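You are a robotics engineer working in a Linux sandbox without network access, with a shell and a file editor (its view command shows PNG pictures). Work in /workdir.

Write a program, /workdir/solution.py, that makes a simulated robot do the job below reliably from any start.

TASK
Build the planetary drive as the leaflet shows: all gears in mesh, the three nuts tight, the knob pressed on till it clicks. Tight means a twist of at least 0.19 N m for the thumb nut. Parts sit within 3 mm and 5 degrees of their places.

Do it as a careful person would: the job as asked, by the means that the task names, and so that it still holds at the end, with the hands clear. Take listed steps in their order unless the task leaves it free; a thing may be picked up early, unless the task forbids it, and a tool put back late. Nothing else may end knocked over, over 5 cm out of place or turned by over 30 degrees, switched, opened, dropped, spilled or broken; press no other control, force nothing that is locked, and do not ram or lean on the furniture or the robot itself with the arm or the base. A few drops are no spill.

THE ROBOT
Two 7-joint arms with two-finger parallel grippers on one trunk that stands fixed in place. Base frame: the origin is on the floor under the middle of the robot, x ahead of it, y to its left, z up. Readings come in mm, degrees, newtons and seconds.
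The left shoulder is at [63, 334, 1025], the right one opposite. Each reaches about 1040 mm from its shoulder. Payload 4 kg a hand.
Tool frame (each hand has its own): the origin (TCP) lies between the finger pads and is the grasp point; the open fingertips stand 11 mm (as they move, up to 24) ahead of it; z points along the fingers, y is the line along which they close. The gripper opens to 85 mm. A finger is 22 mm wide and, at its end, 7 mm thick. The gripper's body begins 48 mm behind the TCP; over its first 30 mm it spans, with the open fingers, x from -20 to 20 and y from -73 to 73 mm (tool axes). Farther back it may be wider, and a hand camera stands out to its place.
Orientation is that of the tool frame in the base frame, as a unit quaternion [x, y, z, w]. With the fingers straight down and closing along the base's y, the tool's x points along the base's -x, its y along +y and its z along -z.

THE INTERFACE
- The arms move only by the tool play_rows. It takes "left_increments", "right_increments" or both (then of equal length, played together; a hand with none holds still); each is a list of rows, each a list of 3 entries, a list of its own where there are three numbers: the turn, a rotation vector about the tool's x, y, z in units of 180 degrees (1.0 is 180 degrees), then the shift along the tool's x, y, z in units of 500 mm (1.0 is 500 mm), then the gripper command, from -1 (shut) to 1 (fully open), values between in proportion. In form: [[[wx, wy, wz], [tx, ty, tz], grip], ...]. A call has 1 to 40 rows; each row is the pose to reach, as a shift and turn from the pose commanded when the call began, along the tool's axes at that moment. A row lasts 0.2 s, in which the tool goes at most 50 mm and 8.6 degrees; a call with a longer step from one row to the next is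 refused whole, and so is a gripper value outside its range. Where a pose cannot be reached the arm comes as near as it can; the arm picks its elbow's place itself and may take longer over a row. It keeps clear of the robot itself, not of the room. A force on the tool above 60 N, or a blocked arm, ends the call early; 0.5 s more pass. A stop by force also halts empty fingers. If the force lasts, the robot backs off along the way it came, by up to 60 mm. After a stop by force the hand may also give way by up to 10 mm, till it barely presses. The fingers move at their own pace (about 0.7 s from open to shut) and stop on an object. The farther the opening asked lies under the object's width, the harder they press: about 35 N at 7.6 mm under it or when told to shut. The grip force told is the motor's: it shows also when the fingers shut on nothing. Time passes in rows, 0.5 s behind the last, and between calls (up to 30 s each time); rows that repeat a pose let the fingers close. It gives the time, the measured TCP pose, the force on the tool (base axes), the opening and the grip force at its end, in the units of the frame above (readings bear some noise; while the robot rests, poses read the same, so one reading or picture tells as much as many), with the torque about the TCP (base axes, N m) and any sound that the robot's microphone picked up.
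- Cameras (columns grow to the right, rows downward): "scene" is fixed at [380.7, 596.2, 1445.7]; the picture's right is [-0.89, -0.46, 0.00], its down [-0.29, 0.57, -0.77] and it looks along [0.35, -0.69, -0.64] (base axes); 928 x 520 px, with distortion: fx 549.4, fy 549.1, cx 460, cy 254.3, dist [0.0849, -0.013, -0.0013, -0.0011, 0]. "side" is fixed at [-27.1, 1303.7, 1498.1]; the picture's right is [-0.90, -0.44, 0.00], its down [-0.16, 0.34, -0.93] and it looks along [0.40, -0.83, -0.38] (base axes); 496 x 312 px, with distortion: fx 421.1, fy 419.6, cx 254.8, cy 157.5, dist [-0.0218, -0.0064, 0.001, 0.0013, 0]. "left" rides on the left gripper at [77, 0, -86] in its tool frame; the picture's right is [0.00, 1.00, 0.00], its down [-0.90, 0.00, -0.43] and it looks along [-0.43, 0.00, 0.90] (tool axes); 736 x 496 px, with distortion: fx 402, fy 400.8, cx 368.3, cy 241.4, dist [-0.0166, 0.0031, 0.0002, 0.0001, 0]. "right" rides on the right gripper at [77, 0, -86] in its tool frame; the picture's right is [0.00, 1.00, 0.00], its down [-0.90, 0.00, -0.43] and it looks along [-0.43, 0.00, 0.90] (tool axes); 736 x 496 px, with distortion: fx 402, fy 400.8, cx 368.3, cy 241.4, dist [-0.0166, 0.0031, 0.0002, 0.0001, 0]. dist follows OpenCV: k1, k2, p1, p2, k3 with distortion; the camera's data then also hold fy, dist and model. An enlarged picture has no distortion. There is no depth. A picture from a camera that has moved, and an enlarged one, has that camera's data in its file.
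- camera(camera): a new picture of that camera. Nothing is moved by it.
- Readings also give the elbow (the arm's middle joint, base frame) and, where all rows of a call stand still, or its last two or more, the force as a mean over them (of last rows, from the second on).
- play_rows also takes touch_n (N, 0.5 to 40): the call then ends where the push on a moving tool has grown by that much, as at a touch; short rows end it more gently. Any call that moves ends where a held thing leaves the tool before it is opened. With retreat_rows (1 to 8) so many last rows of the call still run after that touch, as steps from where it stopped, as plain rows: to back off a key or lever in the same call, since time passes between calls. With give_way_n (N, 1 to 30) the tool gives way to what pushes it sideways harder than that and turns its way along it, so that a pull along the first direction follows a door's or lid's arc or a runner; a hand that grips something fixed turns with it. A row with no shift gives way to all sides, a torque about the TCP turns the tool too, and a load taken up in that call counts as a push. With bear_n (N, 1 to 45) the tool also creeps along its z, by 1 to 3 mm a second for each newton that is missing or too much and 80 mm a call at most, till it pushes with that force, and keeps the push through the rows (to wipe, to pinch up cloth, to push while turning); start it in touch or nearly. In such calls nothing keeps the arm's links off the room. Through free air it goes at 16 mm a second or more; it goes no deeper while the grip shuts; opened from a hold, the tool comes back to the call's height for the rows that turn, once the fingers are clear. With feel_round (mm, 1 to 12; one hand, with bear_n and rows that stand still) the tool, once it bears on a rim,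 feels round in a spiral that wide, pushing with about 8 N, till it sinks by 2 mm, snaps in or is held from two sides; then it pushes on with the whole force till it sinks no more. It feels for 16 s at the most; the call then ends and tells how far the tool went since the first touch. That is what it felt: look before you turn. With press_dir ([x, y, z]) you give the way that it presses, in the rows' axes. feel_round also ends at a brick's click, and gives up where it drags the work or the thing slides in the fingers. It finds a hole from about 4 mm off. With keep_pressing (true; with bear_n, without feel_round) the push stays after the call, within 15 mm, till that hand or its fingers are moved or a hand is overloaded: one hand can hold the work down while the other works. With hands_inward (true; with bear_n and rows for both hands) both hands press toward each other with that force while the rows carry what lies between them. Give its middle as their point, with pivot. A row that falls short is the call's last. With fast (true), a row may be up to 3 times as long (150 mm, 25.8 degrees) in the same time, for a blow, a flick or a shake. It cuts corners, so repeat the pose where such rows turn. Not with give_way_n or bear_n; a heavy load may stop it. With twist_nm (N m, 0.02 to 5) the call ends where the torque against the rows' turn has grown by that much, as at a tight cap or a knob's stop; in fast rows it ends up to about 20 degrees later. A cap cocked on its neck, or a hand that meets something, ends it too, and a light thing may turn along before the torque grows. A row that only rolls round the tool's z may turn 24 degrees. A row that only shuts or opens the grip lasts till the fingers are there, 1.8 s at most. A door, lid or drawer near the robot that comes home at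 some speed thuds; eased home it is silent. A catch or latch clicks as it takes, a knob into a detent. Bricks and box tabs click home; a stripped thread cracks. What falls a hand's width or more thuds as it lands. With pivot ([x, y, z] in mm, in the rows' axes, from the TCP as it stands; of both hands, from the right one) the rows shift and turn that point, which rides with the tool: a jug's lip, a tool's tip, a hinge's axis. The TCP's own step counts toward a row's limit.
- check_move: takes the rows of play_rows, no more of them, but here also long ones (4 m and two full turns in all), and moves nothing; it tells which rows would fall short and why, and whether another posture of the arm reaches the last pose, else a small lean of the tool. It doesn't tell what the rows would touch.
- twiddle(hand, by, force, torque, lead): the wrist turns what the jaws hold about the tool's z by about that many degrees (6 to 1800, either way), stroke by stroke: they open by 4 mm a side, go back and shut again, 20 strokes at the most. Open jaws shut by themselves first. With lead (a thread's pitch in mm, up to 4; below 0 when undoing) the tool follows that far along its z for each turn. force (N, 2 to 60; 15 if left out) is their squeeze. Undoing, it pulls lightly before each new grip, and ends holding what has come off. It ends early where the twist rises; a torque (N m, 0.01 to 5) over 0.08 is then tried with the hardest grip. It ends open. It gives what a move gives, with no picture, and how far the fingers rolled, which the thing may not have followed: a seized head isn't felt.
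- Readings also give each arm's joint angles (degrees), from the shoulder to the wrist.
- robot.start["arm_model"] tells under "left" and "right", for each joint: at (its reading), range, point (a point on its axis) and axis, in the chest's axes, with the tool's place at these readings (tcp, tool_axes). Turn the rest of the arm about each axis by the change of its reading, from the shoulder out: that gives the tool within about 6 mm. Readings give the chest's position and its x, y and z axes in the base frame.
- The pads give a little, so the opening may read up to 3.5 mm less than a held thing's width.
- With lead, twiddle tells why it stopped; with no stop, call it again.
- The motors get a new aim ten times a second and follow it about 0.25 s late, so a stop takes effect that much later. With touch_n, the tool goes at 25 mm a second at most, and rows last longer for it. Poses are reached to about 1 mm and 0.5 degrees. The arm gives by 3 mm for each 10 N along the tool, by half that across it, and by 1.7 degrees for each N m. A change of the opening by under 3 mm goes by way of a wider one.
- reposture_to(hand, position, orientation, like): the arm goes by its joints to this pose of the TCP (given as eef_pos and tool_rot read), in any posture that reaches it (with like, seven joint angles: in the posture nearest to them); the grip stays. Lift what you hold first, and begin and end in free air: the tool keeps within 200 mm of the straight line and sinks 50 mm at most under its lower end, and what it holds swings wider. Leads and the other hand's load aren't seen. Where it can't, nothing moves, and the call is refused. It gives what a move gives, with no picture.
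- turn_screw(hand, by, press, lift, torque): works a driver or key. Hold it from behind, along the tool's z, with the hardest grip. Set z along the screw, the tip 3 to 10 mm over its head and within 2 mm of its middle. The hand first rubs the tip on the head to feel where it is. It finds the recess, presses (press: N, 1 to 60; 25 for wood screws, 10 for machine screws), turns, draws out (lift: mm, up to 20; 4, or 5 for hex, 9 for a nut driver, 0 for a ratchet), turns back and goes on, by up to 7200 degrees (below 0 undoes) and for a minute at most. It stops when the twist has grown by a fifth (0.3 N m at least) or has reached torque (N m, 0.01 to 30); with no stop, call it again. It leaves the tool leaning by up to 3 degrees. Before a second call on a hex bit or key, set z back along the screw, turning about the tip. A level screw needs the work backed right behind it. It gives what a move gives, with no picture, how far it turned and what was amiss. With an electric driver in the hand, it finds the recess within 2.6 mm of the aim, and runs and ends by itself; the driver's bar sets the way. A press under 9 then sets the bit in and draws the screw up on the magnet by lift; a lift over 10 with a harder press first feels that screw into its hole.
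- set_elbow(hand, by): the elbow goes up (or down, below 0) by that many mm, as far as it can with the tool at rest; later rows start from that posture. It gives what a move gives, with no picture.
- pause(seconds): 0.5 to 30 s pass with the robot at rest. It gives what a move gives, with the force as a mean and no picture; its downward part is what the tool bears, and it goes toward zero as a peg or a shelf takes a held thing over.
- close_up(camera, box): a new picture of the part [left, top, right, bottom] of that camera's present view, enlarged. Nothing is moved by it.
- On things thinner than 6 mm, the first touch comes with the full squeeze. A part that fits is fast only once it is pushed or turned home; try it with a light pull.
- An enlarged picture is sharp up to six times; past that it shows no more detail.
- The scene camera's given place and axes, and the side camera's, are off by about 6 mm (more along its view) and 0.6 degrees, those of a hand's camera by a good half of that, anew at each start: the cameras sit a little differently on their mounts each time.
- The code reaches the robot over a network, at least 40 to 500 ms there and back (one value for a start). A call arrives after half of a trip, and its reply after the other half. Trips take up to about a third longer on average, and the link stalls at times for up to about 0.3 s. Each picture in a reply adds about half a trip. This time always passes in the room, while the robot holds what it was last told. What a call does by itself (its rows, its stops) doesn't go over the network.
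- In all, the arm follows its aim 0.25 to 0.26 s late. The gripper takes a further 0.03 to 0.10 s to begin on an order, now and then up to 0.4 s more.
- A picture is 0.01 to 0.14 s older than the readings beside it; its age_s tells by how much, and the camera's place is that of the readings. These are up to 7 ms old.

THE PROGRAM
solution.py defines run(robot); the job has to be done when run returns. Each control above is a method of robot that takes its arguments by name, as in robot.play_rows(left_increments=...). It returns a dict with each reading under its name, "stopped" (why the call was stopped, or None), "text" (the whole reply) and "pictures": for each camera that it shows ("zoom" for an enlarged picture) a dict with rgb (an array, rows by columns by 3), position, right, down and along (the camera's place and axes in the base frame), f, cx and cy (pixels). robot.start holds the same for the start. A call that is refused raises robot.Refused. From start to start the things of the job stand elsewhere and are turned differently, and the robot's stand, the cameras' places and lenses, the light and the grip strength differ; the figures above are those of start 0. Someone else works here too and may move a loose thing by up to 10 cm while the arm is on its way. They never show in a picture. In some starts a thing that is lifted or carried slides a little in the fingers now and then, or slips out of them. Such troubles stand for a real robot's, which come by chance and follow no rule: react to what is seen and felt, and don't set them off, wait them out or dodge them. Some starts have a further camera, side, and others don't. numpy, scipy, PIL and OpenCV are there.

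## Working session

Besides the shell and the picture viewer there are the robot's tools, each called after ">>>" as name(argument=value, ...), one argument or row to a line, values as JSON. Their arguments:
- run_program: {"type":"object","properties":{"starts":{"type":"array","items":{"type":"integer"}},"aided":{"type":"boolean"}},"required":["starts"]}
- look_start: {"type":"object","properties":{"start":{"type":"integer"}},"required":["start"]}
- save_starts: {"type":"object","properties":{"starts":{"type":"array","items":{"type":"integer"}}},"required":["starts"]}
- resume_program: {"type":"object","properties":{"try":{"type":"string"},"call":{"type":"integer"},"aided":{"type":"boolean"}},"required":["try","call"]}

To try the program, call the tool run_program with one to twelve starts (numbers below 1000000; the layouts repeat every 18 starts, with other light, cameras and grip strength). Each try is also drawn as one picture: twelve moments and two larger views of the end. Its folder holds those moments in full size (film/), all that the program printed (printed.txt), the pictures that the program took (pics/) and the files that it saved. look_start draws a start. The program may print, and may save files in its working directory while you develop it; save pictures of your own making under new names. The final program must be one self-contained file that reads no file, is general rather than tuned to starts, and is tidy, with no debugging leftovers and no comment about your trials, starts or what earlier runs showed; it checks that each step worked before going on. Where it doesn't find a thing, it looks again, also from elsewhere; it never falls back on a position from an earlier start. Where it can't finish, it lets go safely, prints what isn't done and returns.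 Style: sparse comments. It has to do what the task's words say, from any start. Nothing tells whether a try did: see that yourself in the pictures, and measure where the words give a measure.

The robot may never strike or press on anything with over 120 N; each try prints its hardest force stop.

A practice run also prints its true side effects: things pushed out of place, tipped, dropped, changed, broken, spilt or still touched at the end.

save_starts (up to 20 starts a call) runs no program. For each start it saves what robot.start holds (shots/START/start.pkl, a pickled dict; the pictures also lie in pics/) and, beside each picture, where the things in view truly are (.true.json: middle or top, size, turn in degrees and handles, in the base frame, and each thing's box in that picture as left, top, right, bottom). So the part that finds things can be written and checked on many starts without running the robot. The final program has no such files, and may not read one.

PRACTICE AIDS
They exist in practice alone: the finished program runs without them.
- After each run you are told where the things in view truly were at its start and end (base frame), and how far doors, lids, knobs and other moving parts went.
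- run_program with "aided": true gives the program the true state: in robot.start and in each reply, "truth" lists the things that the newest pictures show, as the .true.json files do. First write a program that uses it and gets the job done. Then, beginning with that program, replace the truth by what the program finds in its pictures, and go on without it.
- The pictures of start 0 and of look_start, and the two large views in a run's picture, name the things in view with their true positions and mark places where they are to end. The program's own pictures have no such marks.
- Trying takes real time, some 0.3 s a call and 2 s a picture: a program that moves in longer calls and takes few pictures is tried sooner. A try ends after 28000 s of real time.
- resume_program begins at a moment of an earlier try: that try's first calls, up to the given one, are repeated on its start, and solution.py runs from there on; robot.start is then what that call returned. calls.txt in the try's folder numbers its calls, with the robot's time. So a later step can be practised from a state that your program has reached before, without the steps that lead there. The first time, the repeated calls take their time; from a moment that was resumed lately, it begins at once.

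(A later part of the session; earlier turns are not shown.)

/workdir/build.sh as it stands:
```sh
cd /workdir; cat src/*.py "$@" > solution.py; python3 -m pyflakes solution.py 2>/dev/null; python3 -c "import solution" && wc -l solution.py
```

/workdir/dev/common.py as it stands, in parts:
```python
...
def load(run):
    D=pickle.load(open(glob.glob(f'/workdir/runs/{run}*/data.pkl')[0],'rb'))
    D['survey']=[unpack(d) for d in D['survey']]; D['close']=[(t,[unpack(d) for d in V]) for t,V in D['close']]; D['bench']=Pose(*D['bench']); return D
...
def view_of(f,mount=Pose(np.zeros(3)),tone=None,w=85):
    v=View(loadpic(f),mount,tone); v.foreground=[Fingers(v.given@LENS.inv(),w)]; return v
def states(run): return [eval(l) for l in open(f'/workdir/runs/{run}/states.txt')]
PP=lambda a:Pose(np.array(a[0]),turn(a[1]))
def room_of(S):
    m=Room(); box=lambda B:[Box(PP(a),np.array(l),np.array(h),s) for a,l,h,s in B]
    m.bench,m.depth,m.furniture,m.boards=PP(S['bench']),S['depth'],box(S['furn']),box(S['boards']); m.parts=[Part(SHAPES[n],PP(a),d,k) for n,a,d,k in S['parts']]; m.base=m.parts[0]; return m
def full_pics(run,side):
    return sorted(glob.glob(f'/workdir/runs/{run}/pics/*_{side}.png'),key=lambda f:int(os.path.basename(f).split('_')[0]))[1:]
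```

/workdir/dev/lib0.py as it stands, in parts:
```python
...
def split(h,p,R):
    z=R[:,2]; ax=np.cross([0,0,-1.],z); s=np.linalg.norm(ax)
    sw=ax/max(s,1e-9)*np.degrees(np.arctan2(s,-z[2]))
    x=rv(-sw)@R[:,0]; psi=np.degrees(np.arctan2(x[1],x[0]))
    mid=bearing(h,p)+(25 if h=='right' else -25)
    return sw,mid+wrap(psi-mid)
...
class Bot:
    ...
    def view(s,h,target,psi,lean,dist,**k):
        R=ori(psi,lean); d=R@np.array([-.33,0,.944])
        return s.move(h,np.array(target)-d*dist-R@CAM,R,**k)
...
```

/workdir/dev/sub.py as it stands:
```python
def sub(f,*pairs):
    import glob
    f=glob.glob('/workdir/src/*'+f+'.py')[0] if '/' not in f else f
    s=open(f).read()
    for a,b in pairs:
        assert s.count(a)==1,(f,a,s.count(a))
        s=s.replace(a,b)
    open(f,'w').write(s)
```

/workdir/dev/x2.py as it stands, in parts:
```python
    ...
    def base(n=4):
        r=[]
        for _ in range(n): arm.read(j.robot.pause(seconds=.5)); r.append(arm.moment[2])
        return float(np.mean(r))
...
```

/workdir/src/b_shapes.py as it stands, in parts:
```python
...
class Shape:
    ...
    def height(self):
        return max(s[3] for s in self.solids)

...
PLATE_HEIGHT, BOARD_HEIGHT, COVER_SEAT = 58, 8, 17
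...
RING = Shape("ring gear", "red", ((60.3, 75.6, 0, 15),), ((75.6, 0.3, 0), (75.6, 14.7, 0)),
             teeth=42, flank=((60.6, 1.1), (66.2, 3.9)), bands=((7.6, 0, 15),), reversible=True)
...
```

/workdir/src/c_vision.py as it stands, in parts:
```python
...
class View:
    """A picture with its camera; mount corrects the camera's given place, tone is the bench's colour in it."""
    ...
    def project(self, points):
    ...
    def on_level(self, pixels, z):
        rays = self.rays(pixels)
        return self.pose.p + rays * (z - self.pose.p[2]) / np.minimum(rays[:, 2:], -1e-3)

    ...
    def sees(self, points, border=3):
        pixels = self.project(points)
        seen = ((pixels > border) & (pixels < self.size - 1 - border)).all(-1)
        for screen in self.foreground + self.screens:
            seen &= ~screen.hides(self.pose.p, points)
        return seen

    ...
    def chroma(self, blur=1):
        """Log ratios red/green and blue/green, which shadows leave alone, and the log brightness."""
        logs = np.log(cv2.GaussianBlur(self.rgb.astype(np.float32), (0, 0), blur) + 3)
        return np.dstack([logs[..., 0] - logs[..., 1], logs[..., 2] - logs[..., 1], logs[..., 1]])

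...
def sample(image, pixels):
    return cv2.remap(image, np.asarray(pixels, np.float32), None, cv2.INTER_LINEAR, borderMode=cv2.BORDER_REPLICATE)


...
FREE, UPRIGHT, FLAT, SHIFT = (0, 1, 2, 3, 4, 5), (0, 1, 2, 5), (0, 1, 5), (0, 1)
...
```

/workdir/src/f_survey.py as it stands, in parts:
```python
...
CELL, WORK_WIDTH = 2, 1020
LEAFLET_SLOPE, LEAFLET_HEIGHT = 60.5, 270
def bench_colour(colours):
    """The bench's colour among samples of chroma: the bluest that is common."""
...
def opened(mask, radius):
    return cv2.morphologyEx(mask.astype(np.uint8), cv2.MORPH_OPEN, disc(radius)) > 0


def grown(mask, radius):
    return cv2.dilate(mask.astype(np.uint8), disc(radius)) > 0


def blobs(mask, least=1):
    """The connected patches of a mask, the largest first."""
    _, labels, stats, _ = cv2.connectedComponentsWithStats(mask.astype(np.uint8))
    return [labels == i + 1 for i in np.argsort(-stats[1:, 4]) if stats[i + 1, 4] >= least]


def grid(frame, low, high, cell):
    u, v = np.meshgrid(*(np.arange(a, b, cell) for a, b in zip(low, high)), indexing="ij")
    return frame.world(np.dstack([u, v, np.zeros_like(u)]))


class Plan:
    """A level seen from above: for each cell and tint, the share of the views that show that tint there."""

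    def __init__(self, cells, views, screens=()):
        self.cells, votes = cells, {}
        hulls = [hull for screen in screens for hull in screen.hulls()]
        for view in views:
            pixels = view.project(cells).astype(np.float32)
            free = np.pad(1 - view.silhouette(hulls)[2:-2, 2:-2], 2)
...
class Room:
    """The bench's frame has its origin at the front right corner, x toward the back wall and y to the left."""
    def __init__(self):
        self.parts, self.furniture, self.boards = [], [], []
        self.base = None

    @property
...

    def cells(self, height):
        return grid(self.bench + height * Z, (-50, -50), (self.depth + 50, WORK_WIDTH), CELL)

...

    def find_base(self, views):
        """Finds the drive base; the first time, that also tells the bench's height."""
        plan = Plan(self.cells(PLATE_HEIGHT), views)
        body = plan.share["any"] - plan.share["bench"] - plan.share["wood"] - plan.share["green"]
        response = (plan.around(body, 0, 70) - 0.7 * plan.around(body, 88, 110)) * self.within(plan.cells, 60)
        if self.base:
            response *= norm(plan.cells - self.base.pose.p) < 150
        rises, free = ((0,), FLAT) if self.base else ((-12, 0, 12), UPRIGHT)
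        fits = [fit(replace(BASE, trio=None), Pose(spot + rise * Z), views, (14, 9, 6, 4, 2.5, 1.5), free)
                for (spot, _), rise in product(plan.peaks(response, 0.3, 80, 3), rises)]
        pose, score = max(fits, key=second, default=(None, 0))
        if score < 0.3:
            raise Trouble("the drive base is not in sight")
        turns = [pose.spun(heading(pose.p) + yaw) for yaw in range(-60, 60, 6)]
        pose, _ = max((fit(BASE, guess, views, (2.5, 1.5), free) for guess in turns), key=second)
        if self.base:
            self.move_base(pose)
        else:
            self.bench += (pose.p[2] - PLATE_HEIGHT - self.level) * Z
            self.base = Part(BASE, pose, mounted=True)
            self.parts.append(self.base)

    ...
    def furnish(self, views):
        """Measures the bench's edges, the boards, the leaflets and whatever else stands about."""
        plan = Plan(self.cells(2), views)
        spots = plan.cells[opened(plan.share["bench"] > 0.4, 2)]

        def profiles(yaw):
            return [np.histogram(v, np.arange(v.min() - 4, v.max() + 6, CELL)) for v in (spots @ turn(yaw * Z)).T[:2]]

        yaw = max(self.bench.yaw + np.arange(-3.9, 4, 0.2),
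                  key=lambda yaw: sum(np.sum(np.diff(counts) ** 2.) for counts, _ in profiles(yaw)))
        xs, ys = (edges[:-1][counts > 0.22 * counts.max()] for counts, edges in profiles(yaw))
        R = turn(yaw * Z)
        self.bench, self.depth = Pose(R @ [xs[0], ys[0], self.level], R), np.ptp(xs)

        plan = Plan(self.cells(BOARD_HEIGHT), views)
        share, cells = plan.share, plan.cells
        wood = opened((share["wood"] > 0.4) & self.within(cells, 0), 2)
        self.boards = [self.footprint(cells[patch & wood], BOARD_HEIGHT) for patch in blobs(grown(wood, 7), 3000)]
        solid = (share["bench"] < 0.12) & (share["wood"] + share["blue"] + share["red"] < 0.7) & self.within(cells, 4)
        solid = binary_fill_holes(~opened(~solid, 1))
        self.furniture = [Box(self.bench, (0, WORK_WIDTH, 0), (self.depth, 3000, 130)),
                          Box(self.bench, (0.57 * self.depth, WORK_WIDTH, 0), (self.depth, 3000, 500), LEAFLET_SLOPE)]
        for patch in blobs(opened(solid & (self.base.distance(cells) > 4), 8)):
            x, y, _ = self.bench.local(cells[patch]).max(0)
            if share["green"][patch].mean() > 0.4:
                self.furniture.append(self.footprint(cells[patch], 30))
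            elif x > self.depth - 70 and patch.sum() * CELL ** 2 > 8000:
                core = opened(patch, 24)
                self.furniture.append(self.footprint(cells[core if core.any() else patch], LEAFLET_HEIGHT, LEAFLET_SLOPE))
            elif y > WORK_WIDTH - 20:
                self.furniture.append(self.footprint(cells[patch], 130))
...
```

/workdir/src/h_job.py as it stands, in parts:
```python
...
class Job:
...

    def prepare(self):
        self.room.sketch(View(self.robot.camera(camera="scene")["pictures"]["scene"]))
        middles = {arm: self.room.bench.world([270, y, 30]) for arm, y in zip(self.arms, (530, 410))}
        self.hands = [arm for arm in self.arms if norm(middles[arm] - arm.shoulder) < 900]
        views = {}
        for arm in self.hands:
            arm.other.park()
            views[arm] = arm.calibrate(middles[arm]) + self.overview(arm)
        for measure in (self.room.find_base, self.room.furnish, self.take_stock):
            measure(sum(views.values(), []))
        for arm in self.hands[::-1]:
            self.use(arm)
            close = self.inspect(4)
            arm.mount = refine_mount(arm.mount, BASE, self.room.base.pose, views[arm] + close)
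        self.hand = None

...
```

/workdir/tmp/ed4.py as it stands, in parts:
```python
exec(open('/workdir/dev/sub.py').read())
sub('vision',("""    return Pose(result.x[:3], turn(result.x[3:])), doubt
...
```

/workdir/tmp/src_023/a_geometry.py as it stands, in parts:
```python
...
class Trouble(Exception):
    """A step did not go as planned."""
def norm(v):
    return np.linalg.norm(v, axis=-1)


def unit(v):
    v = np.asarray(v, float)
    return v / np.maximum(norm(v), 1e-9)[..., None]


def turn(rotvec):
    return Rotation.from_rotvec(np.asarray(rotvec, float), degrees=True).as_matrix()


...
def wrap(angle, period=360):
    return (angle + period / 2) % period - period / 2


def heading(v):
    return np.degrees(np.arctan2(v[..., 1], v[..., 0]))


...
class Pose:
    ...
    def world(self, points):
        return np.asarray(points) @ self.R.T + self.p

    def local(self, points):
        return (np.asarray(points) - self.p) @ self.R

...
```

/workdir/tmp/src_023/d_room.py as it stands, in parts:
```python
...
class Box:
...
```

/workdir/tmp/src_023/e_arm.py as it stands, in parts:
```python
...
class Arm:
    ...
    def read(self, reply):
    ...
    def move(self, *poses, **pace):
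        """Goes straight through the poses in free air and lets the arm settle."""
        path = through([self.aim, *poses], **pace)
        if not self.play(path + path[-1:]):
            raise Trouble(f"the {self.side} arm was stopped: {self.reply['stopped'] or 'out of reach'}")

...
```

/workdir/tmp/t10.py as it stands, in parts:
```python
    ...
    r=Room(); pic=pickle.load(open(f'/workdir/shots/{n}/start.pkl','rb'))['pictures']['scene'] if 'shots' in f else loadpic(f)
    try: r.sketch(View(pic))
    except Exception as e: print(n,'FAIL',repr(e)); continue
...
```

```bash
cd /workdir && python3 - <<'E'
exec(open('/workdir/dev/sub.py').read())
s=open('src/f_survey.py').read()
a=s.index('    def cells(self, height):'); b=s.index('    def find_base(')
s=s[:a]+'''    def cells(self, height, border=50):
        return grid(self.bench + height * Z, (-border, -border), (self.depth + border, WORK_WIDTH), CELL)

    def within(self, points, border):
        x, y, _ = np.moveaxis(self.bench.local(points), -1, 0)
        return (x > border) & (x < self.depth - border) & (y > border)

    def fence(self, y):
        """Counts the bench from y on as crowded."""
        self.furniture = [Box(self.bench, (0, y, 0), (self.depth, 3000, 130 if y else 110)),
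                          Box(self.bench, (0.57 * self.depth, y, 0), (self.depth, 3000, 500), LEAFLET_SLOPE)]

    def sketch(self, view):
        """A first idea of the bench, from one view. False if that lacks the ring gear, whose size gives the height."""
        ring = ring_in(view)
        if ring is None:
            return False
        cells = grid(Pose(ring - 22 * Z), (-900, -900), (900, 900), 4)
        seen, plan = view.sees(cells), sample(view.chroma(1.5), view.project(cells))
        close = seen & (norm(cells - ring) < 300)
        plan -= bench_colour(plan[close])
        blue = opened(seen & (norm(plan[..., :2]) < 0.09) & (plan[..., 2] > -0.7), 1)
        joined = blobs(grown(blue | (seen & (plan[..., 1] < -0.4) & (plan[..., 2] > -0.7)), 1))
        top = max(joined, key=lambda patch: np.sum(patch & close)) & blue
        soft = cv2.GaussianBlur(top.astype(np.float32), (0, 0), 3)
        slope = (np.gradient(soft, axis=0) + 1j * np.gradient(soft, axis=1))[~grown(~seen, 8)]
        votes = [np.sum(abs(slope) * np.exp(-(wrap(np.angle(slope, True) - a, 90) / 3) ** 2)) for a in range(90)]
        R = turn((heading(ring) + wrap(np.argmax(votes) - heading(ring), 90)) * Z)
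        spots = cells[top] @ R
        _, row, counts = np.unique(spots[:, 0] // 16, return_inverse=True, return_counts=True)
        low, high = np.percentile(spots[counts[row] > 0.08 * counts.max()], [0.4, 99.6], axis=0)
        self.bench, self.depth = Pose(R @ low, R), high[0] - low[0]
        self.fence(0)
        return True

    def find_edges(self, views):
        """Measures the bench's edges. Gives how far its corner lies from where it seemed to."""
        plan = Plan(self.cells(2, 250), views)
        top = opened(plan.share["bench"] > 0.4, 2)
        spots = plan.cells[top & blobs(grown(top | (plan.share["wood"] > 0.4), 5))[0]]

        def profiles(yaw):
            return [np.histogram(v, np.arange(v.min() - 4, v.max() + 6, CELL)) for v in (spots @ turn(yaw * Z)).T[:2]]

        yaw = max(self.bench.yaw + np.arange(-3.9, 4, 0.2),
                  key=lambda yaw: sum(np.sum(np.diff(counts) ** 2.) for counts, _ in profiles(yaw)))
        xs, ys = (edges[:-1][counts > 0.22 * counts.max()] for counts, edges in profiles(yaw))
        R, corner = turn(yaw * Z), self.bench.p
        self.bench, self.depth = Pose(R @ [xs[0], ys[0], self.level], R), np.ptp(xs)
        self.fence(0)
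        return norm(self.bench.p - corner)

'''+s[b:]
a=s.index('''        """Measures the bench's edges, the boards'''); b=s.index('        plan = Plan(self.cells(BOARD_HEIGHT), views)')
s=s[:a]+'''        """Measures the boards, the leaflets and whatever else stands about."""
'''+s[b:]
open('src/f_survey.py','w').write(s)
sub('survey',("""        self.furniture = [Box(self.bench, (0, WORK_WIDTH, 0), (self.depth, 3000, 130)),
                          Box(self.bench, (0.57 * self.depth, WORK_WIDTH, 0), (self.depth, 3000, 500), LEAFLET_SLOPE)]
""","""        self.fence(WORK_WIDTH)
"""),("((-12, 0, 12), UPRIGHT)","(range(-30, 31, 15), UPRIGHT)"),
("        self.base = None\n","        self.bench = self.depth = self.base = None\n"),
('class Plan:','''def ring_in(view):
    """Where the ring gear lies, judged by its size in one view; None if it isn't in plain sight."""
    red = view.chroma(1.5)[..., 0]
    for patch in blobs(opened(red - np.median(red) > 0.58, 1), 100):
        rim = view.on_level(np.argwhere(patch)[:, ::-1], 0)
        middle, radius = cv2.minEnclosingCircle(rim[:, :2].astype(np.float32))
        sight, spokes = np.r_[middle, 0] - view.pose.p, rim[:, :2] - middle
        size = max(np.ptp(rim @ unit(np.cross(Z, sight))) / 2 / RING.radius,
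                   radius / (RING.radius - RING.height / 2 * norm(sight[:2]) / sight[2]))
        ring = view.pose.p + sight / size
        if np.mean(norm(spokes) < radius / 2) < 0.1 and len(set(heading(spokes) // 20)) > 12 and 550 < ring[2] < 1000:
            return ring
    return None


class Plan:'''))
sub('job',("""        self.room.sketch(View(self.robot.camera(camera="scene")["pictures"]["scene"]))
        middles = {arm: self.room.bench.world([270, y, 30]) for arm, y in zip(self.arms, (530, 410))}
        self.hands = [arm for arm in self.arms if norm(middles[arm] - arm.shoulder) < 900]
""","""        if self.room.bench is None:
            self.find_bench()
        middles = {arm: self.room.bench.world([270, y, 30]) for arm, y in zip(self.arms, (530, 410))}
        spans = {arm: norm(middles[arm] - arm.shoulder) for arm in self.arms}
        self.hands = [arm for arm in self.arms if spans[arm] <= max(900, min(spans.values()))]
"""),
("""        for measure in (self.room.find_base, self.room.furnish, self.take_stock):
""","""        if self.room.find_edges(sum(views.values(), [])) > 90:
            raise Trouble("the bench ends elsewhere than it seemed to")
        for measure in (self.room.find_base, self.room.find_edges, self.room.furnish, self.take_stock):
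"""),
("""    def prepare(self):
""","""    def find_bench(self):
        for camera in ("scene", "side", "left", "right"):
            if camera in self.robot.start["pictures"]:
                if self.room.sketch(View(self.robot.camera(camera=camera)["pictures"][camera])):
                    return
        for arm in self.arms:   # the hands may be in the way
            arm.move(arm.aim + (arm.shoulder[2] + np.random.uniform(20, 200) - arm.aim.p[2]) * Z)
        raise Trouble("the ring gear is not in sight")

    def prepare(self):
"""))
E
sed -i 's/try: r.sketch(View(pic))/try: assert r.sketch(View(pic))/' tmp/t10.py; python3 tmp/t10.py
cat > tmp/t13.py <<'E'
exec(open('/workdir/dev/common.py').read())
ref={}
for d in glob.glob('/workdir/runs/0[12]*/states.txt'):
    S=eval(open(d).readline()); ref[int(d.split('start')[1].split('/')[0])%18]=PP(S['bench'])
for f in sorted(glob.glob('/workdir/shots/*/start.pkl')):
    n=int(f.split('/')[3]); P=pickle.load(open(f,'rb'))['pictures']
    for c in ('side','left','right'):
        r=Room()
        if c in P and r.sketch(View(P[c])):
            b=ref.get(n%18,Pose(np.array([516,-528 if n%18!=15 else -478,740.])))
            print(n,c,np.r_[b.local(r.bench.p),wrap(r.bench.yaw-b.yaw),r.depth-524].round())
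E
python3 tmp/t13.py
```

```text
18 0 [-34.  44.   5.   0.  24.]
112 4 [-10. 298. -11.  -0.  16.]
131 5 [  3.   9.  -4.   0. -32.]
117 9 [   8.   -7.    8.    0. -112.]
10 10 [-27.  -9.  -2.  -1.   3.]
136 10 [-7. -8. 23. -1.  1.]
138 12 [-19.  -6. -12.   0.  32.]
104 14 [ -8. -41.  -1.   0.  16.]
33 15 [-41.   6. -18.  -0.  44.]
82 [-6.16  8.57  0.71 -0.02  1.17] [10.74 35.25  8.41  0.19 16.89]
0 side [   5. -121.  -62.    0. -156.]
0 left [ -15.  146.   -6.    0. -152.]
0 right [-7. -6. -4.  0.  0.]
1 side [  28. -108.  -52.    0.   56.]
1 left [  -4.   93.   -3.    0. -148.]
1 right [-6. -5. -1.  0.  8.]
10 side [ -10.   -1.   -4.   -1. -134.]
10 left [-0. 23. -5.  0. -1.]
100 side [   2. -113.  -41.    0.   39.]
100 left [-7. 15.  6. -1. -8.]
101 side [-24. -13. -20.  -0.  48.]
101 left [-13. 100.   1.  -0.   0.]
102 side [  29. -146.  -60.    0. -148.]
102 left [ -14.  155.    6.    0. -196.]
103 side [  6. -75. -27.   0.  52.]
103 left [ -11.  141.    1.    0. -184.]
104 side [ 16. -60. -46.   0.  40.]
104 left [ -7. 246.  -4.   0. -32.]
104 right [-12.  -0.  10.   0. -16.]
105 side [-15. -34. -21.  -0.  52.]
105 left [-11. 291.   6.  -0. -32.]
105 right [-11.   3.  -0.  -0.  -4.]
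106 side [ -7. -58. -17.   0.  44.]
106 left [ -16.  137.    4.    0. -148.]
107 side [-15. -41. -21.   0.  36.]
107 left [ -3. 189.  10.   0.   0.]
108 side [  11.  -68.  -41.    0. -136.]
108 left [-2. 31.  3.  0.  0.]
109 side [ 43.  -7. -64.   0.  60.]
109 left [ -7. 156.   2.   0.  16.]
11 side [   2. -106.  -53.   -0.  -29.]
11 left [ -17.  212.    4.   -0. -152.]
11 right [-20.  -9.   1.  -1.   9.]
110 side [-10. -53. -18.   0.  36.]
110 left [ -6. 119.  -4.   0.   0.]
110 right [ -1. -12.  -1.   0.  20.]
111 side [-14. -49. -19.   0.  40.]
111 left [ -9. 187.   6.   0.   8.]
111 right [-4. -8. -8.  0. 32.]
112 side [-19. -26. -14.  -0.  22.]
112 left [-2. 25.  4. -0. -4.]
113 side [  -3. -101.  -25.    0. -340.]
113 left [-10. 185.   7.   0.   8.]
114 side [-18. -36. -15.  -0.  60.]
114 left [ -12.   79.    5.   -0. -172.]
115 side [-16. -13. -13.  -0.  20.]
115 left [  -9.  151.   -5.   -0. -192.]
116 side [  -5.  -54.  -30.   -0. -116.]
116 left [-13. 212.   4.  -0. -12.]
116 right [  0.  -6. -16.  -0.  20.]
117 side [-17. -46. -16.   0.  -4.]
117 right [ -7. -13. -15.   0.  24.]
118 side [  6. -67. -59.  -1.  57.]
118 left [ 1.  3.  4.  0. -6.]
119 side [ 50. 182. -73.  -0.  80.]
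119 left [ -5. 268.   4.  -0.   0.]
12 left [  -5.  271.    1.    0. -192.]
12 right [ -0. -12. -25.   0.   0.]
120 side [-13. -47.  -7.   0.  30.]
120 left [ -9. 187.  -5.   0.   0.]
121 side [  -3.  -95.  -15.    0. -168.]
121 left [ -20.  138.    9.    0. -195.]
122 side [-14.  -5. -11.   0.  40.]
122 left [ -4. 264.   7.   0. -44.]
122 right [-8. -8.  3.  0. -8.]
123 side [   3. -147.  -48.   -0.  -64.]
123 left [ -6. 238.  -2.  -0.  -0.]
123 right [ -8.  -1. -17.  -0.   0.]
124 side [ -4. -25.  -7.   0.  16.]
124 left [ -13.  174.    1.    0. -148.]
125 side [ -1. -18. -11.   0.  28.]
125 left [ -11.  163.    4.    0. -136.]
126 side [-19. -10. -11.   0.  32.]
126 left [  -8.  214.    2.    0. -108.]
127 side [  13. -123.  -54.    0.  -12.]
127 left [-7. 21. -0.  0.  4.]
128 side [  -2.  -10.  -15.    0. -164.]
128 left [-11. 155.  -2.   0.   4.]
129 side [  1. -99. -47.   0.   4.]
129 left [ -8. 156.   5.   0.   0.]
129 right [ -3. -12. -21.   0.  28.]
13 side [  -7.  -80.  -30.    0. -172.]
13 left [  -9.  104.   -3.    0. -192.]
13 right [-4. -5. -1.  0. 12.]
130 side [-21. -25.   2.  -0.  25.]
130 left [ -6. 179.  13.  -0.  -6.]
131 side [-19. -40. -18.   0.  56.]
131 left [ -6. 310.   5.   0. -16.]
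132 side [ -4.  -2. -16.  -0.  24.]
132 left [ -13.   94.    4.   -0. -176.]
133 side [-20. -36. -10.  -0.  56.]
133 left [  -7.  159.   -6.   -0. -192.]
133 right [-8. -1. -6. -0. 16.]
134 side [  17. -158.  -35.   -0. -148.]
134 left [ -9. 233.   3.  -0. -48.]
135 side [-27. -28.  -8.   0.  44.]
135 left [-2. 72. -2.  0.  0.]
135 right [-7. -3. -6.  0. 20.]
136 side [-23. -11. -12.  -1.   6.]
136 left [-0.  2.  0.  0. -6.]
137 side [  -5.  -40.  -26.   -0. -100.]
137 left [ -13.  181.    4.   -0. -120.]
138 side [ 45.  93. -63.   0.  92.]
138 left [  -5.  304.   -0.    0. -194.]
138 right [ -0. -12. -12.   0. -68.]
139 side [ -4. -29.  -9.   0.  16.]
139 left [ -6. 186.   2.   0.  12.]
14 side [-9. -9. -7.  0. 20.]
14 left [ -1. 295.   0.   0.   0.]
14 right [ -7.   1.  -0.   0. -28.]
15 side [-28. -25. -16.  -0.  68.]
15 left [ -5. 291.  -7.  -0.   8.]
15 right [ -5.  -4. -18.  -0.  12.]
16 side [ 15. -81. -38.   0.  44.]
16 left [ -5. 174.  -3.   0.   4.]
17 side [  7. -67. -25.   0.  36.]
17 left [ -6. 202.  11.   0. -12.]
2 side [-12. -20. -10.   0.  36.]
2 left [ -3. 282.  -2.   0.  -0.]
3 side [ -8.  -8.  -3.   0. -96.]
3 left [ -14.  145.   -7.    0. -184.]
3 right [-3. -7. -9.  0.  8.]
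4 side [ -8. -68. -25.  -0. -69.]
4 left [-2. -7.  1. -0.  5.]
5 side [ 25. -90. -45.   0.  60.]
5 left [ -1. 220.  -1.   0.   4.]
6 left [ -2. 228.   3.  -0.  -4.]
7 side [-17. -97. -28.  -0.   4.]
7 left [ -4. 195.  -0.  -0.   4.]
8 side [  15. -129.  -45.   -0.   68.]
8 left [ -5. 238.   4.  -0.  -0.]
8 right [ -11.    8.    3.   -0. -204.]
9 side [ -9. -87. -25.   0.  48.]
9 left [ -15.  220.   -4.    0. -116.]
9 right [ -4. -11. -14.   0. -12.]
```

```bash
cd /workdir && sed -i 's/for camera in ("scene", "side", "left", "right"):/for camera in ("scene", "right", "left", "side"):/' src/h_job.py && cat > tmp/t14.py <<'E'
exec(open('/workdir/dev/common.py').read())
rng=np.random.default_rng(0)
for d in sorted(glob.glob('/workdir/runs/023*')):
    run=os.path.basename(d); S=states(run)[0]; V=[]
    calls=[l for l in open(d+'/calls.txt')][:S['call']]
    for k,side in enumerate(('left','right')):
        n=sum(1 for l in calls if 'camera' in l and 'close_up' not in l and side in l and 'play' not in l)
        if S['arms'][k][2] is not None: V+=[view_of(f,PP(S['arms'][k][0]),np.array(S['arms'][k][2])) for f in full_pics(run,side)[:n]]
    m=room_of(S); b=m.bench; base=m.base.pose; m.base=None; m.parts=[]
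    e=np.array([rng.choice([-40,20]),rng.choice([-40,50]),rng.choice([-35,35])]); m.bench=b+b.R@e; m.depth+=rng.choice([-110,40])
    t=time.time(); m.find_edges(V); a=np.r_[b.local(m.bench.p),m.depth].round(); t1=time.time(); m.find_base(V); t2=time.time(); m.find_edges(V)
    print(run,len(V),e,a,np.r_[b.local(m.bench.p),m.depth].round(),(m.base.pose.p-base.p).round(1),round(t1-t),round(t2-t1))
E
head -5 runs/023_start18/calls.txt | cut -c1-150; python3 tmp/t14.py
```

```text
1 0.1 s camera
2 4.4 s reposture_to
3 6.8 s play_rows
4 6.8 s camera
5 10.8 s play_rowsTraceback (most recent call last):
  File "/workdir/tmp/t14.py", line 11, in <module>
    t=time.time(); m.find_edges(V); a=np.r_[b.local(m.bench.p),m.depth].round(); t1=time.time(); m.find_base(V); t2=time.time(); m.find_edges(V)
                   ~~~~~~~~~~~~^^^
  File "<string>", line 1193, in find_edges
KeyError: 'bench'
```

```bash
cd /workdir && python3 - <<'E'
s=open('tmp/t14.py').read()
s=s.replace("""        n=sum(1 for l in calls if 'camera' in l and 'close_up' not in l and side in l and 'play' not in l)
""","""        num=lambda f:int(os.path.basename(f).split('_')[0]); z=min(map(num,glob.glob(d+'/pics/*zoom*png'))); n=sum(num(f)<z for f in full_pics(run,side))
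""")
open('tmp/t14.py','w').write(s)
E
python3 tmp/t14.py
```

```text
023_start18 21 [20 50 35] [  9.  15.  35. 496.] [ -2.  -2.  -0. 526.] [ 0.  0. -0.] 2 6
023_start19 21 [-40 -40 -35] [-18. -13. -35. 558.] [ -1.  -1.  -0. 524.] [-0. -0. -0.] 2 6
023_start20 20 [-40  50  35] [  8.  15.  35. 498.] [ -0.   1.   0. 524.] [0. 0. 0.] 2 6
023_start22 15 [20 50 35] [  8.  13.  35. 502.] [  2.  -0.  -0. 524.] [ 0.  0. -0.] 1 4
023_start23 20 [20 50 35] [  4.  14.  35. 504.] [  1.  -1.   0. 524.] [0. 0. 0.] 2 6
023_start24 20 [-40  50  35] [  8.  12.  35. 502.] [ -0.  -0.  -0. 526.] [ 0.  0. -0.] 1 5
023_start25 20 [-40  50  35] [ 11.  13.  35. 500.] [ -3.   0.   0. 524.] [-0. -0.  0.] 2 6
023_start26 19 [20 50 35] [  4.  12.  35. 506.] [ -0.   0.  -0. 524.] [-0.  0. -0.] 1 5
023_start27 20 [-40  50 -35] [-17. -16. -35. 558.] [  0.  -0.  -0. 524.] [-0.  0. -0.] 2 5
023_start28 15 [-40 -40 -35] [-17. -15. -35. 560.] [  0.  -0.  -0. 524.] [ 0.  0. -0.] 1 4
023_start29 19 [-40 -40 -35] [-19. -14. -35. 558.] [  0.  -0.   0. 524.] [ 0. -0.  0.] 2 7
023_start30 22 [-40  50  35] [ 10.  12.  35. 496.] [ -0.  -1.  -0. 524.] [ 0. -0. -0.] 2 7
```

```bash
cd /workdir && sh build.sh dev/trace.py
```

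```text
2094 solution.py
```

>>> run_program(
  starts=[200,201,209],
)

```text
start 200: the program ran to its end; ended at 1539 s after 732 calls; force stops 0; side effects: none; picture: runs/027_start200/film.png
truly, at the start (base frame, mm): drive base middle [736.0, -73.0, 783.0], turned -94.0 degrees; brass bush middle [612.0, -47.0, 748.0], turned -34.0 degrees; planet gear middle [892.0, 279.0, 747.0], turned -166.0 degrees; brass bush middle [569.0, -130.0, 748.0], turned 167.0 degrees; planet gear middle [743.0, 295.0, 755.0], turned -112.0 degrees; brass bush middle [553.0, -241.0, 748.0], turned -53.0 degrees; planet gear middle [572.0, 270.0, 753.0], turned 52.0 degrees; sun gear middle [597.0, 12.0, 762.0], turned -37.0 degrees; ring gear middle [719.0, 147.0, 755.0], turned -91.0 degrees; gear cover middle [730.0, -391.0, 756.0], turned -177.0 degrees; thumb nut middle [569.0, -338.0, 747.0], turned 77.0 degrees; thumb nut middle [634.0, -221.0, 755.0], turned -102.0 degrees; thumb nut middle [683.0, -256.0, 755.0], turned -7.0 degrees; hand knob middle [563.0, 116.0, 753.0], turned -73.0 degrees; ring gear board middle [692.0, 195.0, 744.0], turned -91.0 degrees; sun gear board middle [707.0, -305.0, 744.0], turned -90.0 degrees
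truly, at the end (base frame, mm): drive base middle [736.0, -74.0, 783.0], turned -94.0 degrees; brass bush middle [718.0, -37.0, 806.0], turned -83.0 degrees; planet gear middle [712.0, -106.0, 805.0], turned -149.0 degrees; brass bush middle [713.0, -107.0, 806.0], turned 165.0 degrees; planet gear middle [718.0, -37.0, 805.0], turned -100.0 degrees; brass bush middle [776.0, -77.0, 806.0], turned -51.0 degrees; planet gear middle [775.0, -76.0, 805.0], turned 141.0 degrees; sun gear middle [736.0, -74.0, 820.0], turned -125.0 degrees; ring gear middle [735.0, -73.0, 805.0], turned -34.0 degrees; gear cover middle [736.0, -73.0, 823.0], turned -95.0 degrees; thumb nut middle [776.0, -77.0, 826.0], turned -121.0 degrees; thumb nut middle [634.0, -221.0, 755.0], turned -102.0 degrees; thumb nut middle [683.0, -256.0, 755.0], turned -7.0 degrees; hand knob middle [563.0, 116.0, 753.0], turned -73.0 degrees; knurled nut middle [636.0, 600.0, 830.0], turned -90.0 degrees; rack jaw middle [670.0, 590.0, 817.0], turned 90.0 degrees
Setback: the thumb nut is not tight.
Setback: the thumb nut is not tight.
Setback: the thumb nut is not tight.
Setback: the thumb nut is not tight.
Setback: the thumb nut is not tight.
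Stopped: too many setbacks.
Not done: thumb nut, thumb nut, thumb nut, hand knob.

start 201: the program ran to its end; ended at 1566 s after 683 calls; force stops 0; side effects: none; picture: runs/027_start201/film.png
truly, at the start (base frame, mm): drive base middle [717.0, -109.0, 783.0], turned -94.0 degrees; brass bush middle [769.0, -222.0, 756.0], turned -45.0 degrees; planet gear middle [826.0, 253.0, 753.0], turned 76.0 degrees; brass bush middle [568.0, -390.0, 748.0], turned -144.0 degrees; planet gear middle [563.0, 105.0, 747.0], turned -2.0 degrees; brass bush middle [822.0, -279.0, 756.0], turned -152.0 degrees; planet gear middle [562.0, 272.0, 747.0], turned 84.0 degrees; sun gear middle [592.0, -54.0, 762.0], turned 163.0 degrees; ring gear middle [735.0, 88.0, 755.0], turned -90.0 degrees; gear cover middle [752.0, -398.0, 756.0], turned -88.0 degrees; thumb nut middle [737.0, -299.0, 755.0], turned -176.0 degrees; thumb nut middle [725.0, -513.0, 747.0], turned -66.0 degrees; thumb nut middle [562.0, -129.0, 747.0], turned -119.0 degrees; hand knob middle [582.0, -228.0, 750.0], turned 72.0 degrees; ring gear board middle [707.0, 135.0, 744.0], turned -90.0 degrees; sun gear board middle [715.0, -344.0, 744.0], turned -88.0 degrees
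truly, at the end (base frame, mm): drive base middle [717.0, -109.0, 783.0], turned -94.0 degrees; planet gear middle [699.0, -73.0, 805.0], turned 67.0 degrees; brass bush middle [695.0, -143.0, 806.0], turned -102.0 degrees; planet gear middle [695.0, -143.0, 805.0], turned -27.0 degrees; planet gear middle [757.0, -112.0, 805.0], turned 44.0 degrees; sun gear middle [716.0, -109.0, 820.0], turned 177.0 degrees; ring gear middle [717.0, -109.0, 805.0], turned -68.0 degrees; gear cover middle [717.0, -109.0, 823.0], turned -94.0 degrees; thumb nut middle [694.0, -143.0, 826.0], turned 156.0 degrees; thumb nut middle [757.0, -112.0, 826.0], turned 40.0 degrees; thumb nut middle [699.0, -73.0, 826.0], turned -155.0 degrees; hand knob middle [716.0, -109.0, 842.0], turned 64.0 degrees; knurled nut middle [636.0, 550.0, 830.0], turned -90.0 degrees; sun gear board middle [715.0, -344.0, 744.0], turned -88.0 degrees; rack jaw middle [670.0, 540.0, 817.0], turned 90.0 degrees; shaft bracket middle [677.0, 550.0, 823.0], turned -90.0 degrees
Setback: no thumb nut lies where one seemed to.
The planetary drive is built.

start 209: the program ran to its end; ended at 1597 s after 694 calls; force stops 0; side effects: none; picture: runs/027_start209/film.png
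truly, at the start (base frame, mm): drive base middle [686.0, -167.0, 783.0], turned 95.0 degrees; brass bush middle [567.0, -195.0, 748.0], turned 163.0 degrees; planet gear middle [718.0, 196.0, 755.0], turned 133.0 degrees; brass bush middle [883.0, -426.0, 748.0], turned 39.0 degrees; planet gear middle [954.0, 143.0, 747.0], turned 139.0 degrees; brass bush middle [603.0, -341.0, 756.0], turned -65.0 degrees; planet gear middle [555.0, -95.0, 747.0], turned -1.0 degrees; sun gear middle [784.0, -388.0, 770.0], turned 44.0 degrees; ring gear middle [731.0, 33.0, 755.0], turned -89.0 degrees; gear cover middle [743.0, -525.0, 756.0], turned 172.0 degrees; thumb nut middle [535.0, -502.0, 747.0], turned -170.0 degrees; thumb nut middle [605.0, -268.0, 752.0], turned 0.0 degrees; thumb nut middle [708.0, -313.0, 755.0], turned 171.0 degrees; hand knob middle [560.0, 246.0, 750.0], turned -62.0 degrees; ring gear board middle [702.0, 80.0, 744.0], turned -89.0 degrees; sun gear board middle [694.0, -420.0, 744.0], turned -95.0 degrees
truly, at the end (base frame, mm): drive base middle [686.0, -167.0, 783.0], turned 95.0 degrees; brass bush middle [703.0, -130.0, 806.0], turned 167.0 degrees; planet gear middle [645.0, -170.0, 805.0], turned -174.0 degrees; planet gear middle [709.0, -200.0, 805.0], turned 136.0 degrees; brass bush middle [709.0, -200.0, 806.0], turned -53.0 degrees; planet gear middle [703.0, -130.0, 805.0], turned 17.0 degrees; sun gear middle [686.0, -167.0, 820.0], turned 33.0 degrees; ring gear middle [686.0, -168.0, 805.0], turned -68.0 degrees; gear cover middle [685.0, -166.0, 823.0], turned -145.0 degrees; thumb nut middle [709.0, -200.0, 826.0], turned -96.0 degrees; thumb nut middle [645.0, -170.0, 826.0], turned -141.0 degrees; thumb nut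 middle [703.0, -130.0, 826.0], turned -132.0 degrees; hand knob middle [686.0, -167.0, 842.0], turned -87.0 degrees; knurled nut middle [636.0, 500.0, 830.0], turned -90.0 degrees; sun gear board middle [694.0, -420.0, 744.0], turned -95.0 degrees; shaft bracket middle [677.0, 500.0, 823.0], turned -90.0 degrees
The planetary drive is built.
```

```bash
cd /workdir; grep -n 'STEP 9' runs/027_start200/trace.txt | head -3; awk '/STEP 9/{c++} c>=1&&c<=2' runs/027_start200/trace.txt | cut -c1-170 | tail -n +14 | head -75; grep refined runs/027*/trace.txt
```

```text
157:675 c346 STEP 9 thumb nut
227:1069 c487 STEP 9 thumb nut
248:1189 c549 STEP 9 thumb nut
744 c371      {'touch_n': 2.5} STOP [775.4 -75.  854.4] [ 1.   0.1 -0.6] 24.4
744 c371   inserted True [-0.23  1.51  5.93]
754 c378   inspect right [ 0.09 -0.36  0.07] -0.13 0.83 0.63
754 c378   seated [-0.01  0.03  6.12] 0.0 0.65
765 c383      {'touch_n': 5}  [777.2 -80.3 854.2] [-0.4  0.3  0. ] 33.2
765 c383   reach right thumb nut lean 32 world 32 cost 2.82 glance 0.82 (120,)
772 c385      {'twist_nm': 0.16}  [772.  -72.7 854.4] [-1.7 -0.2  0.6] 24.8 [-0.02, -0.02, -0.01] 24.8 -34
777 c386   stroke False 120 0.16  5.79
783 c388      {'twist_nm': 0.16}  [771.4 -72.2 853. ] [-0.8  2.3  0.3] 24.8 [0.05, -0.01, 0.01] 25.0 -33
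788 c389   stroke False 120 0.16  5.46
796 c391      {'twist_nm': 0.16}  [771.9 -72.4 853. ] [ 0.   1.7 -1.2] 25.0 [0.03, 0.01, 0.0] 24.9 -33
801 c392   stroke False 120 0.16  5.12
807 c394      {'twist_nm': 0.16}  [771.4 -72.  854.1] [-1.3  3.1 -1. ] 24.9 [0.07, 0.04, 0.04] 24.8 -33
813 c395   stroke False 120 0.16  4.79
819 c397      {'twist_nm': 0.16}  [772.  -72.3 852.4] [-3.  -1.4  0.3] 24.5 [-0.03, 0.1, -0.03] 25.0 -34
825 c398   stroke False 120 0.16  4.46
831 c400      {'twist_nm': 0.16}  [771.8 -72.1 852.2] [0.2 3.1 0.1] 24.9 [0.01, 0.05, -0.02] 25.2 -33
836 c401   stroke False 120 0.16  4.12
843 c403      {'twist_nm': 0.16}  [771.9 -72.  852.5] [-0.8  2.5 -1.1] 24.8 [0.04, 0.0, 0.0] 24.3 -34
848 c404   stroke False 120 0.16  3.79
855 c406      {'twist_nm': 0.16}  [771.9 -72.2 852. ] [-1.4  2.4  0.7] 24.9 [0.05, 0.03, -0.02] 24.8 -34
860 c407   stroke False 120 0.16  3.46
866 c409      {'twist_nm': 0.16}  [771.8 -71.8 851. ] [ 0.5  3.5 -0.1] 24.6 [0.12, 0.0, 0.02] 24.3 -34
871 c410   stroke False 120 0.16  3.12
878 c412      {'twist_nm': 0.16}  [771.8 -71.9 851.1] [1.5 3.7 0. ] 24.6 [0.07, -0.01, 0.0] 24.6 -34
882 c413   stroke False 120 0.16  2.79
889 c415      {'twist_nm': 0.16}  [772.2 -72.4 851.3] [ 2.6  3.6 -0.1] 24.5 [0.1, -0.03, 0.07] 25.0 -34
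895 c416   stroke False 120 0.16  2.46
902 c418      {'twist_nm': 0.16}  [772.2 -72.8 850.2] [1.8 2.5 0.2] 24.3 [0.09, 0.03, 0.05] 24.6 -34
907 c419   stroke False 120 0.16  2.12
913 c421      {'twist_nm': 0.16}  [772.2 -73.  850.1] [3.7 1.2 0.6] 24.0 [0.07, 0.01, 0.0] 24.6 -34
918 c422   stroke False 120 0.16  1.79
925 c424      {'twist_nm': 0.16}  [772.8 -73.5 850.1] [2.5 1.8 0.7] 23.9 [0.07, -0.1, -0.02] 25.1 -33
930 c425   stroke False 120 0.16  1.46
936 c427      {'twist_nm': 0.16}  [772.6 -73.9 849.5] [2.2 1.3 0.7] 23.8 [0.1, -0.09, 0.05] 24.9 -34
942 c428   stroke False 120 0.16  1.12
948 c430      {'twist_nm': 0.16}  [773.1 -74.6 848.7] [5.7 1.2 0.2] 23.8 [0.04, -0.08, 0.0] 24.6 -34
953 c431   stroke False 120 0.16  0.79
960 c433      {'twist_nm': 0.16}  [773.1 -74.7 849.5] [ 4.   1.  -1.4] 24.0 [0.01, -0.01, 0.03] 24.7 -34
965 c434   stroke False 120 0.16  0.45
970 c436      {'twist_nm': 0.16} STOP [772.  -78.2 848.4] [-0.8  1.8 -0.5] 24.2 [0.09, 0.04, -0.1] 24.3 24
974 c437   stroke True 120 0.16  0.27
984 c443      {'twist_nm': np.float64(0.31914523292552627)}  [773.9 -78.7 848.4] [-0.2  2.4 -0.1] 24.7 [0.1, -0.01, 0.12] 24.5 43
987 c444   stroke False 45 0.3 [-0.02] 0.15
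998 c450      {'twist_nm': np.float64(0.3626829186858718)}  [772.7 -79.7 848.2] [-0.3  4.4 -0.1] 24.9 [0.13, 0.05, 0.11] 24.8 43
1000 c451   stroke False 45 0.3 [-0.06] 0.02
1011 c457      {'twist_nm': np.float64(0.29498964956623375)}  [772.7 -79.3 848.5] [-0.4  3.  -0.8] 24.9 [-0.02, -0.1, 0.13] 25.1 43
1014 c458   stroke False 45 0.27 [-0.02] 0.0
1024 c464      {'twist_nm': np.float64(0.31686205072848284)}  [773.1 -79.4 847.7] [-1.9  2.4  0.1] 24.9 [0.08, 0.06, 0.13] 24.7 42
1027 c465   stroke False 45 0.24 [-0.08] 0.0
1037 c471      {'twist_nm': np.float64(0.24835012430426542)}  [773.2 -79.2 847.2] [-1.1  1.3 -0.2] 24.9 [0.05, 0.03, 0.15] 24.9 42
1040 c472   stroke False 45 0.22 [-0.03] 0.0
1050 c478      {'twist_nm': np.float64(0.2688871509382591)}  [772.4 -79.8 847.5] [-3.4  1.6 -0.2] 25.0 [-0.04, -0.02, 0.13] 25.2 42
1054 c479   stroke False 45 0.22 [-0.05] 0.0
1064 c485   inspect right [-0.07 -0.47  0.38] -0.68 0.81 0.64
1064 c485 !! tighten the thumb nut is not tight
1064 c485 recover
1069 c487 STEP 9 thumb nut
1075 c491   inspect right [-0.15 -0.34 -0.27] -0.14 0.76 0.64
1085 c496      {'touch_n': 5}  [775.3 -83.3 849. ] [-1.4 -0.7  0. ] 33.3
1085 c496   reach right thumb nut lean 32 world 32 cost 3.27 glance 0.81 (120,)
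1090 c498      {'twist_nm': 0.16} STOP [772.1 -81.1 848.4] [-0.4 -0.2  0. ] 24.6 [0.07, 0.03, 0.06] 25.4 45
1093 c499   stroke True 120 0.16  0.28
1103 c505      {'twist_nm': np.float64(0.345452228175431)}  [771.6 -80.8 847.3] [0.  1.  0.2] 24.6 [-0.12, -0.02, 0.18] 24.7 41
1106 c506   stroke False 45 0.3 [-0.05] 0.16
1116 c512      {'twist_nm': np.float64(0.3617426835000441)}  [771.5 -80.6 848.2] [-1.   0.7 -0.6] 24.9 [0.03, -0.03, 0.13] 24.7 40
1120 c513   stroke False 45 0.3 [-0.06] 0.04
1130 c519      {'twist_nm': np.float64(0.3069991253197552)}  [771.3 -80.7 848.9] [0.  0.4 0.7] 24.8 [0.0, -0.01, 0.08] 24.6 40
1133 c520   stroke False 45 0.27 [-0.04] 0.0
1143 c526      {'twist_nm': np.float64(0.2815217957452118)}  [771.2 -81.  847.7] [-1.5  1.   0.9] 24.9 [-0.02, -0.05, 0.14] 25.1 40
1146 c527   stroke False 45 0.24 [-0.04] 0.0
1157 c533      {'twist_nm': np.float64(0.27942555088388993)}  [771.5 -80.7 847.7] [ 0.4  1.7 -0.6] 25.0 [-0.05, -0.08, 0.02] 24.6 39
1160 c534   stroke False 45 0.22 [-0.06] 0.0
1170 c540      {'twist_nm': np.float64(0.26181866122708947)}  [772.2 -79.9 847.7] [ 1.4  2.3 -0.4] 24.9 [0.0, -0.06, 0.15] 25.3 39
1173 c541   stroke False 45 0.22 [-0.04] 0.0
runs/027_start200/trace.txt:129 c57 refined [-0.39 -0.8  -1.25] [-0.18  0.06  0.01]
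runs/027_start200/trace.txt:154 c70 refined [ 0.65 -0.14 -0.2 ] [-0.03 -0.12  0.06]
runs/027_start201/trace.txt:152 c61 refined [-0.81  0.63  0.78] [0.11 0.12 0.19]
runs/027_start201/trace.txt:177 c74 refined [-0.45  0.    0.98] [ 0.01  0.09 -0.06]
runs/027_start209/trace.txt:158 c69 refined [-0.18 -0.09 -0.1 ] [-0.04  0.08 -0.19]
runs/027_start209/trace.txt:180 c82 refined [-0.06  0.33  0.61] [ 0.06  0.01 -0.05]
```

```bash
cd /workdir && cat > dev/tw.py <<'E'
import re,glob,sys
for d in sorted(sum((glob.glob(f'/workdir/runs/{p}*/trace.txt') for p in sys.argv[1:]),[])):
    out=[];cur=None;last=None
    for l in open(d):
        m=re.search(r'reach (\w+) thumb nut lean (-?\d+).*\((\d+),\)',l)
        if m: cur=[m[1][0]+m[2]]; out.append(cur)
        if 'twist_nm' in l: last=re.search(r'\] ([\d.]+) \[.*, (-?[\d.]+)\] ([\d.]+) (-?\d+)',l)
        m=re.search(r'stroke (\w+) 45 ([\d.]+) \[(.*)\]',l)
        if m and last:
            if len(cur)==1: cur.append(f'F{float(last[3]):.0f}')
            cur.append(('+' if m[1]=='True' else '-')+m[2][1:]+f'({float(last[2])*100:.0f})')
    print(d.split('/')[-2],' | '.join(' '.join(c) for c in out[:4]))
E
python3 dev/tw.py 021 022 023 027; grep -rn "twiddle" runs/*/printed.txt 2>/dev/null | cut -c1-250 | head
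```

```text
022_start3 r16 | r0 | r0 | r0
023_start18 r16 F22 -.3(5) -.3(12) -.27(8) -.24(13) +.22(-2) | r0 F22 -.3(6) -.3(-4) +.27(5) | r0 F22 +.3(-1) | r0 F22 +.3(1)
023_start19 r24 F31 +.3(-4) | r0 F30 +.3(-12)
023_start20 r32 F42 +.3(-14)
023_start22 l0 F41 +.3(-20) | l0 F41 +.3(-13) | l0 F41 +.3(-17)
023_start23 r24 F24 -.3(6) -.3(8) -.27(10) +.24(0) | r8 F24 +.3(-1)
023_start24 r16 F42 +.3(-15) | r0 F41 +.3(-11)
023_start25 r32 F43 +.3(-6) | r8 F43 +.3(-14) | r0 F43 +.3(-7)
023_start26 r24 F26 -.3(4) -.3(-12) +.27(3)
023_start27 
023_start28 l0 F20 -.3(9) -.3(22) -.27(19) +.24(5) | l0 F20 -.3(-2) -.3(-3) -.27(-3) -.24(-3) +.22(-6) | l0 F20 -.3(12) -.3(12) -.27(12) +.24(3)
023_start29 r0 F27 +.3(-8) | r0 F27 -.3(16) +.3(-4)
023_start30 r24 F32 +.3(2) | r0 F32 +.3(-13) | r0 F32 +.3(-18)
027_start200 r32 F24 -.3(12) -.3(11) -.27(13) -.24(13) -.22(15) -.22(13) | r32 F25 -.3(18) -.3(13) -.27(8) -.24(14) -.22(2) -.22(15) | r32 F24 -.3(14) -.3(24) -.27(16) -.24(13) -.22(14) -.22(8) | r32 F24 -.3(6) -.3(23) -.27(21) -.24(22) -.22(6) -.22(17)
027_start201 r16 F27 +.3(-6) | r0 F28 +.3(-14) | r0 F28 +.3(-5)
027_start209 r0 F29 +.3(1) | r0 F29 +.3(-4) | r0 F28 +.3(-11)
```

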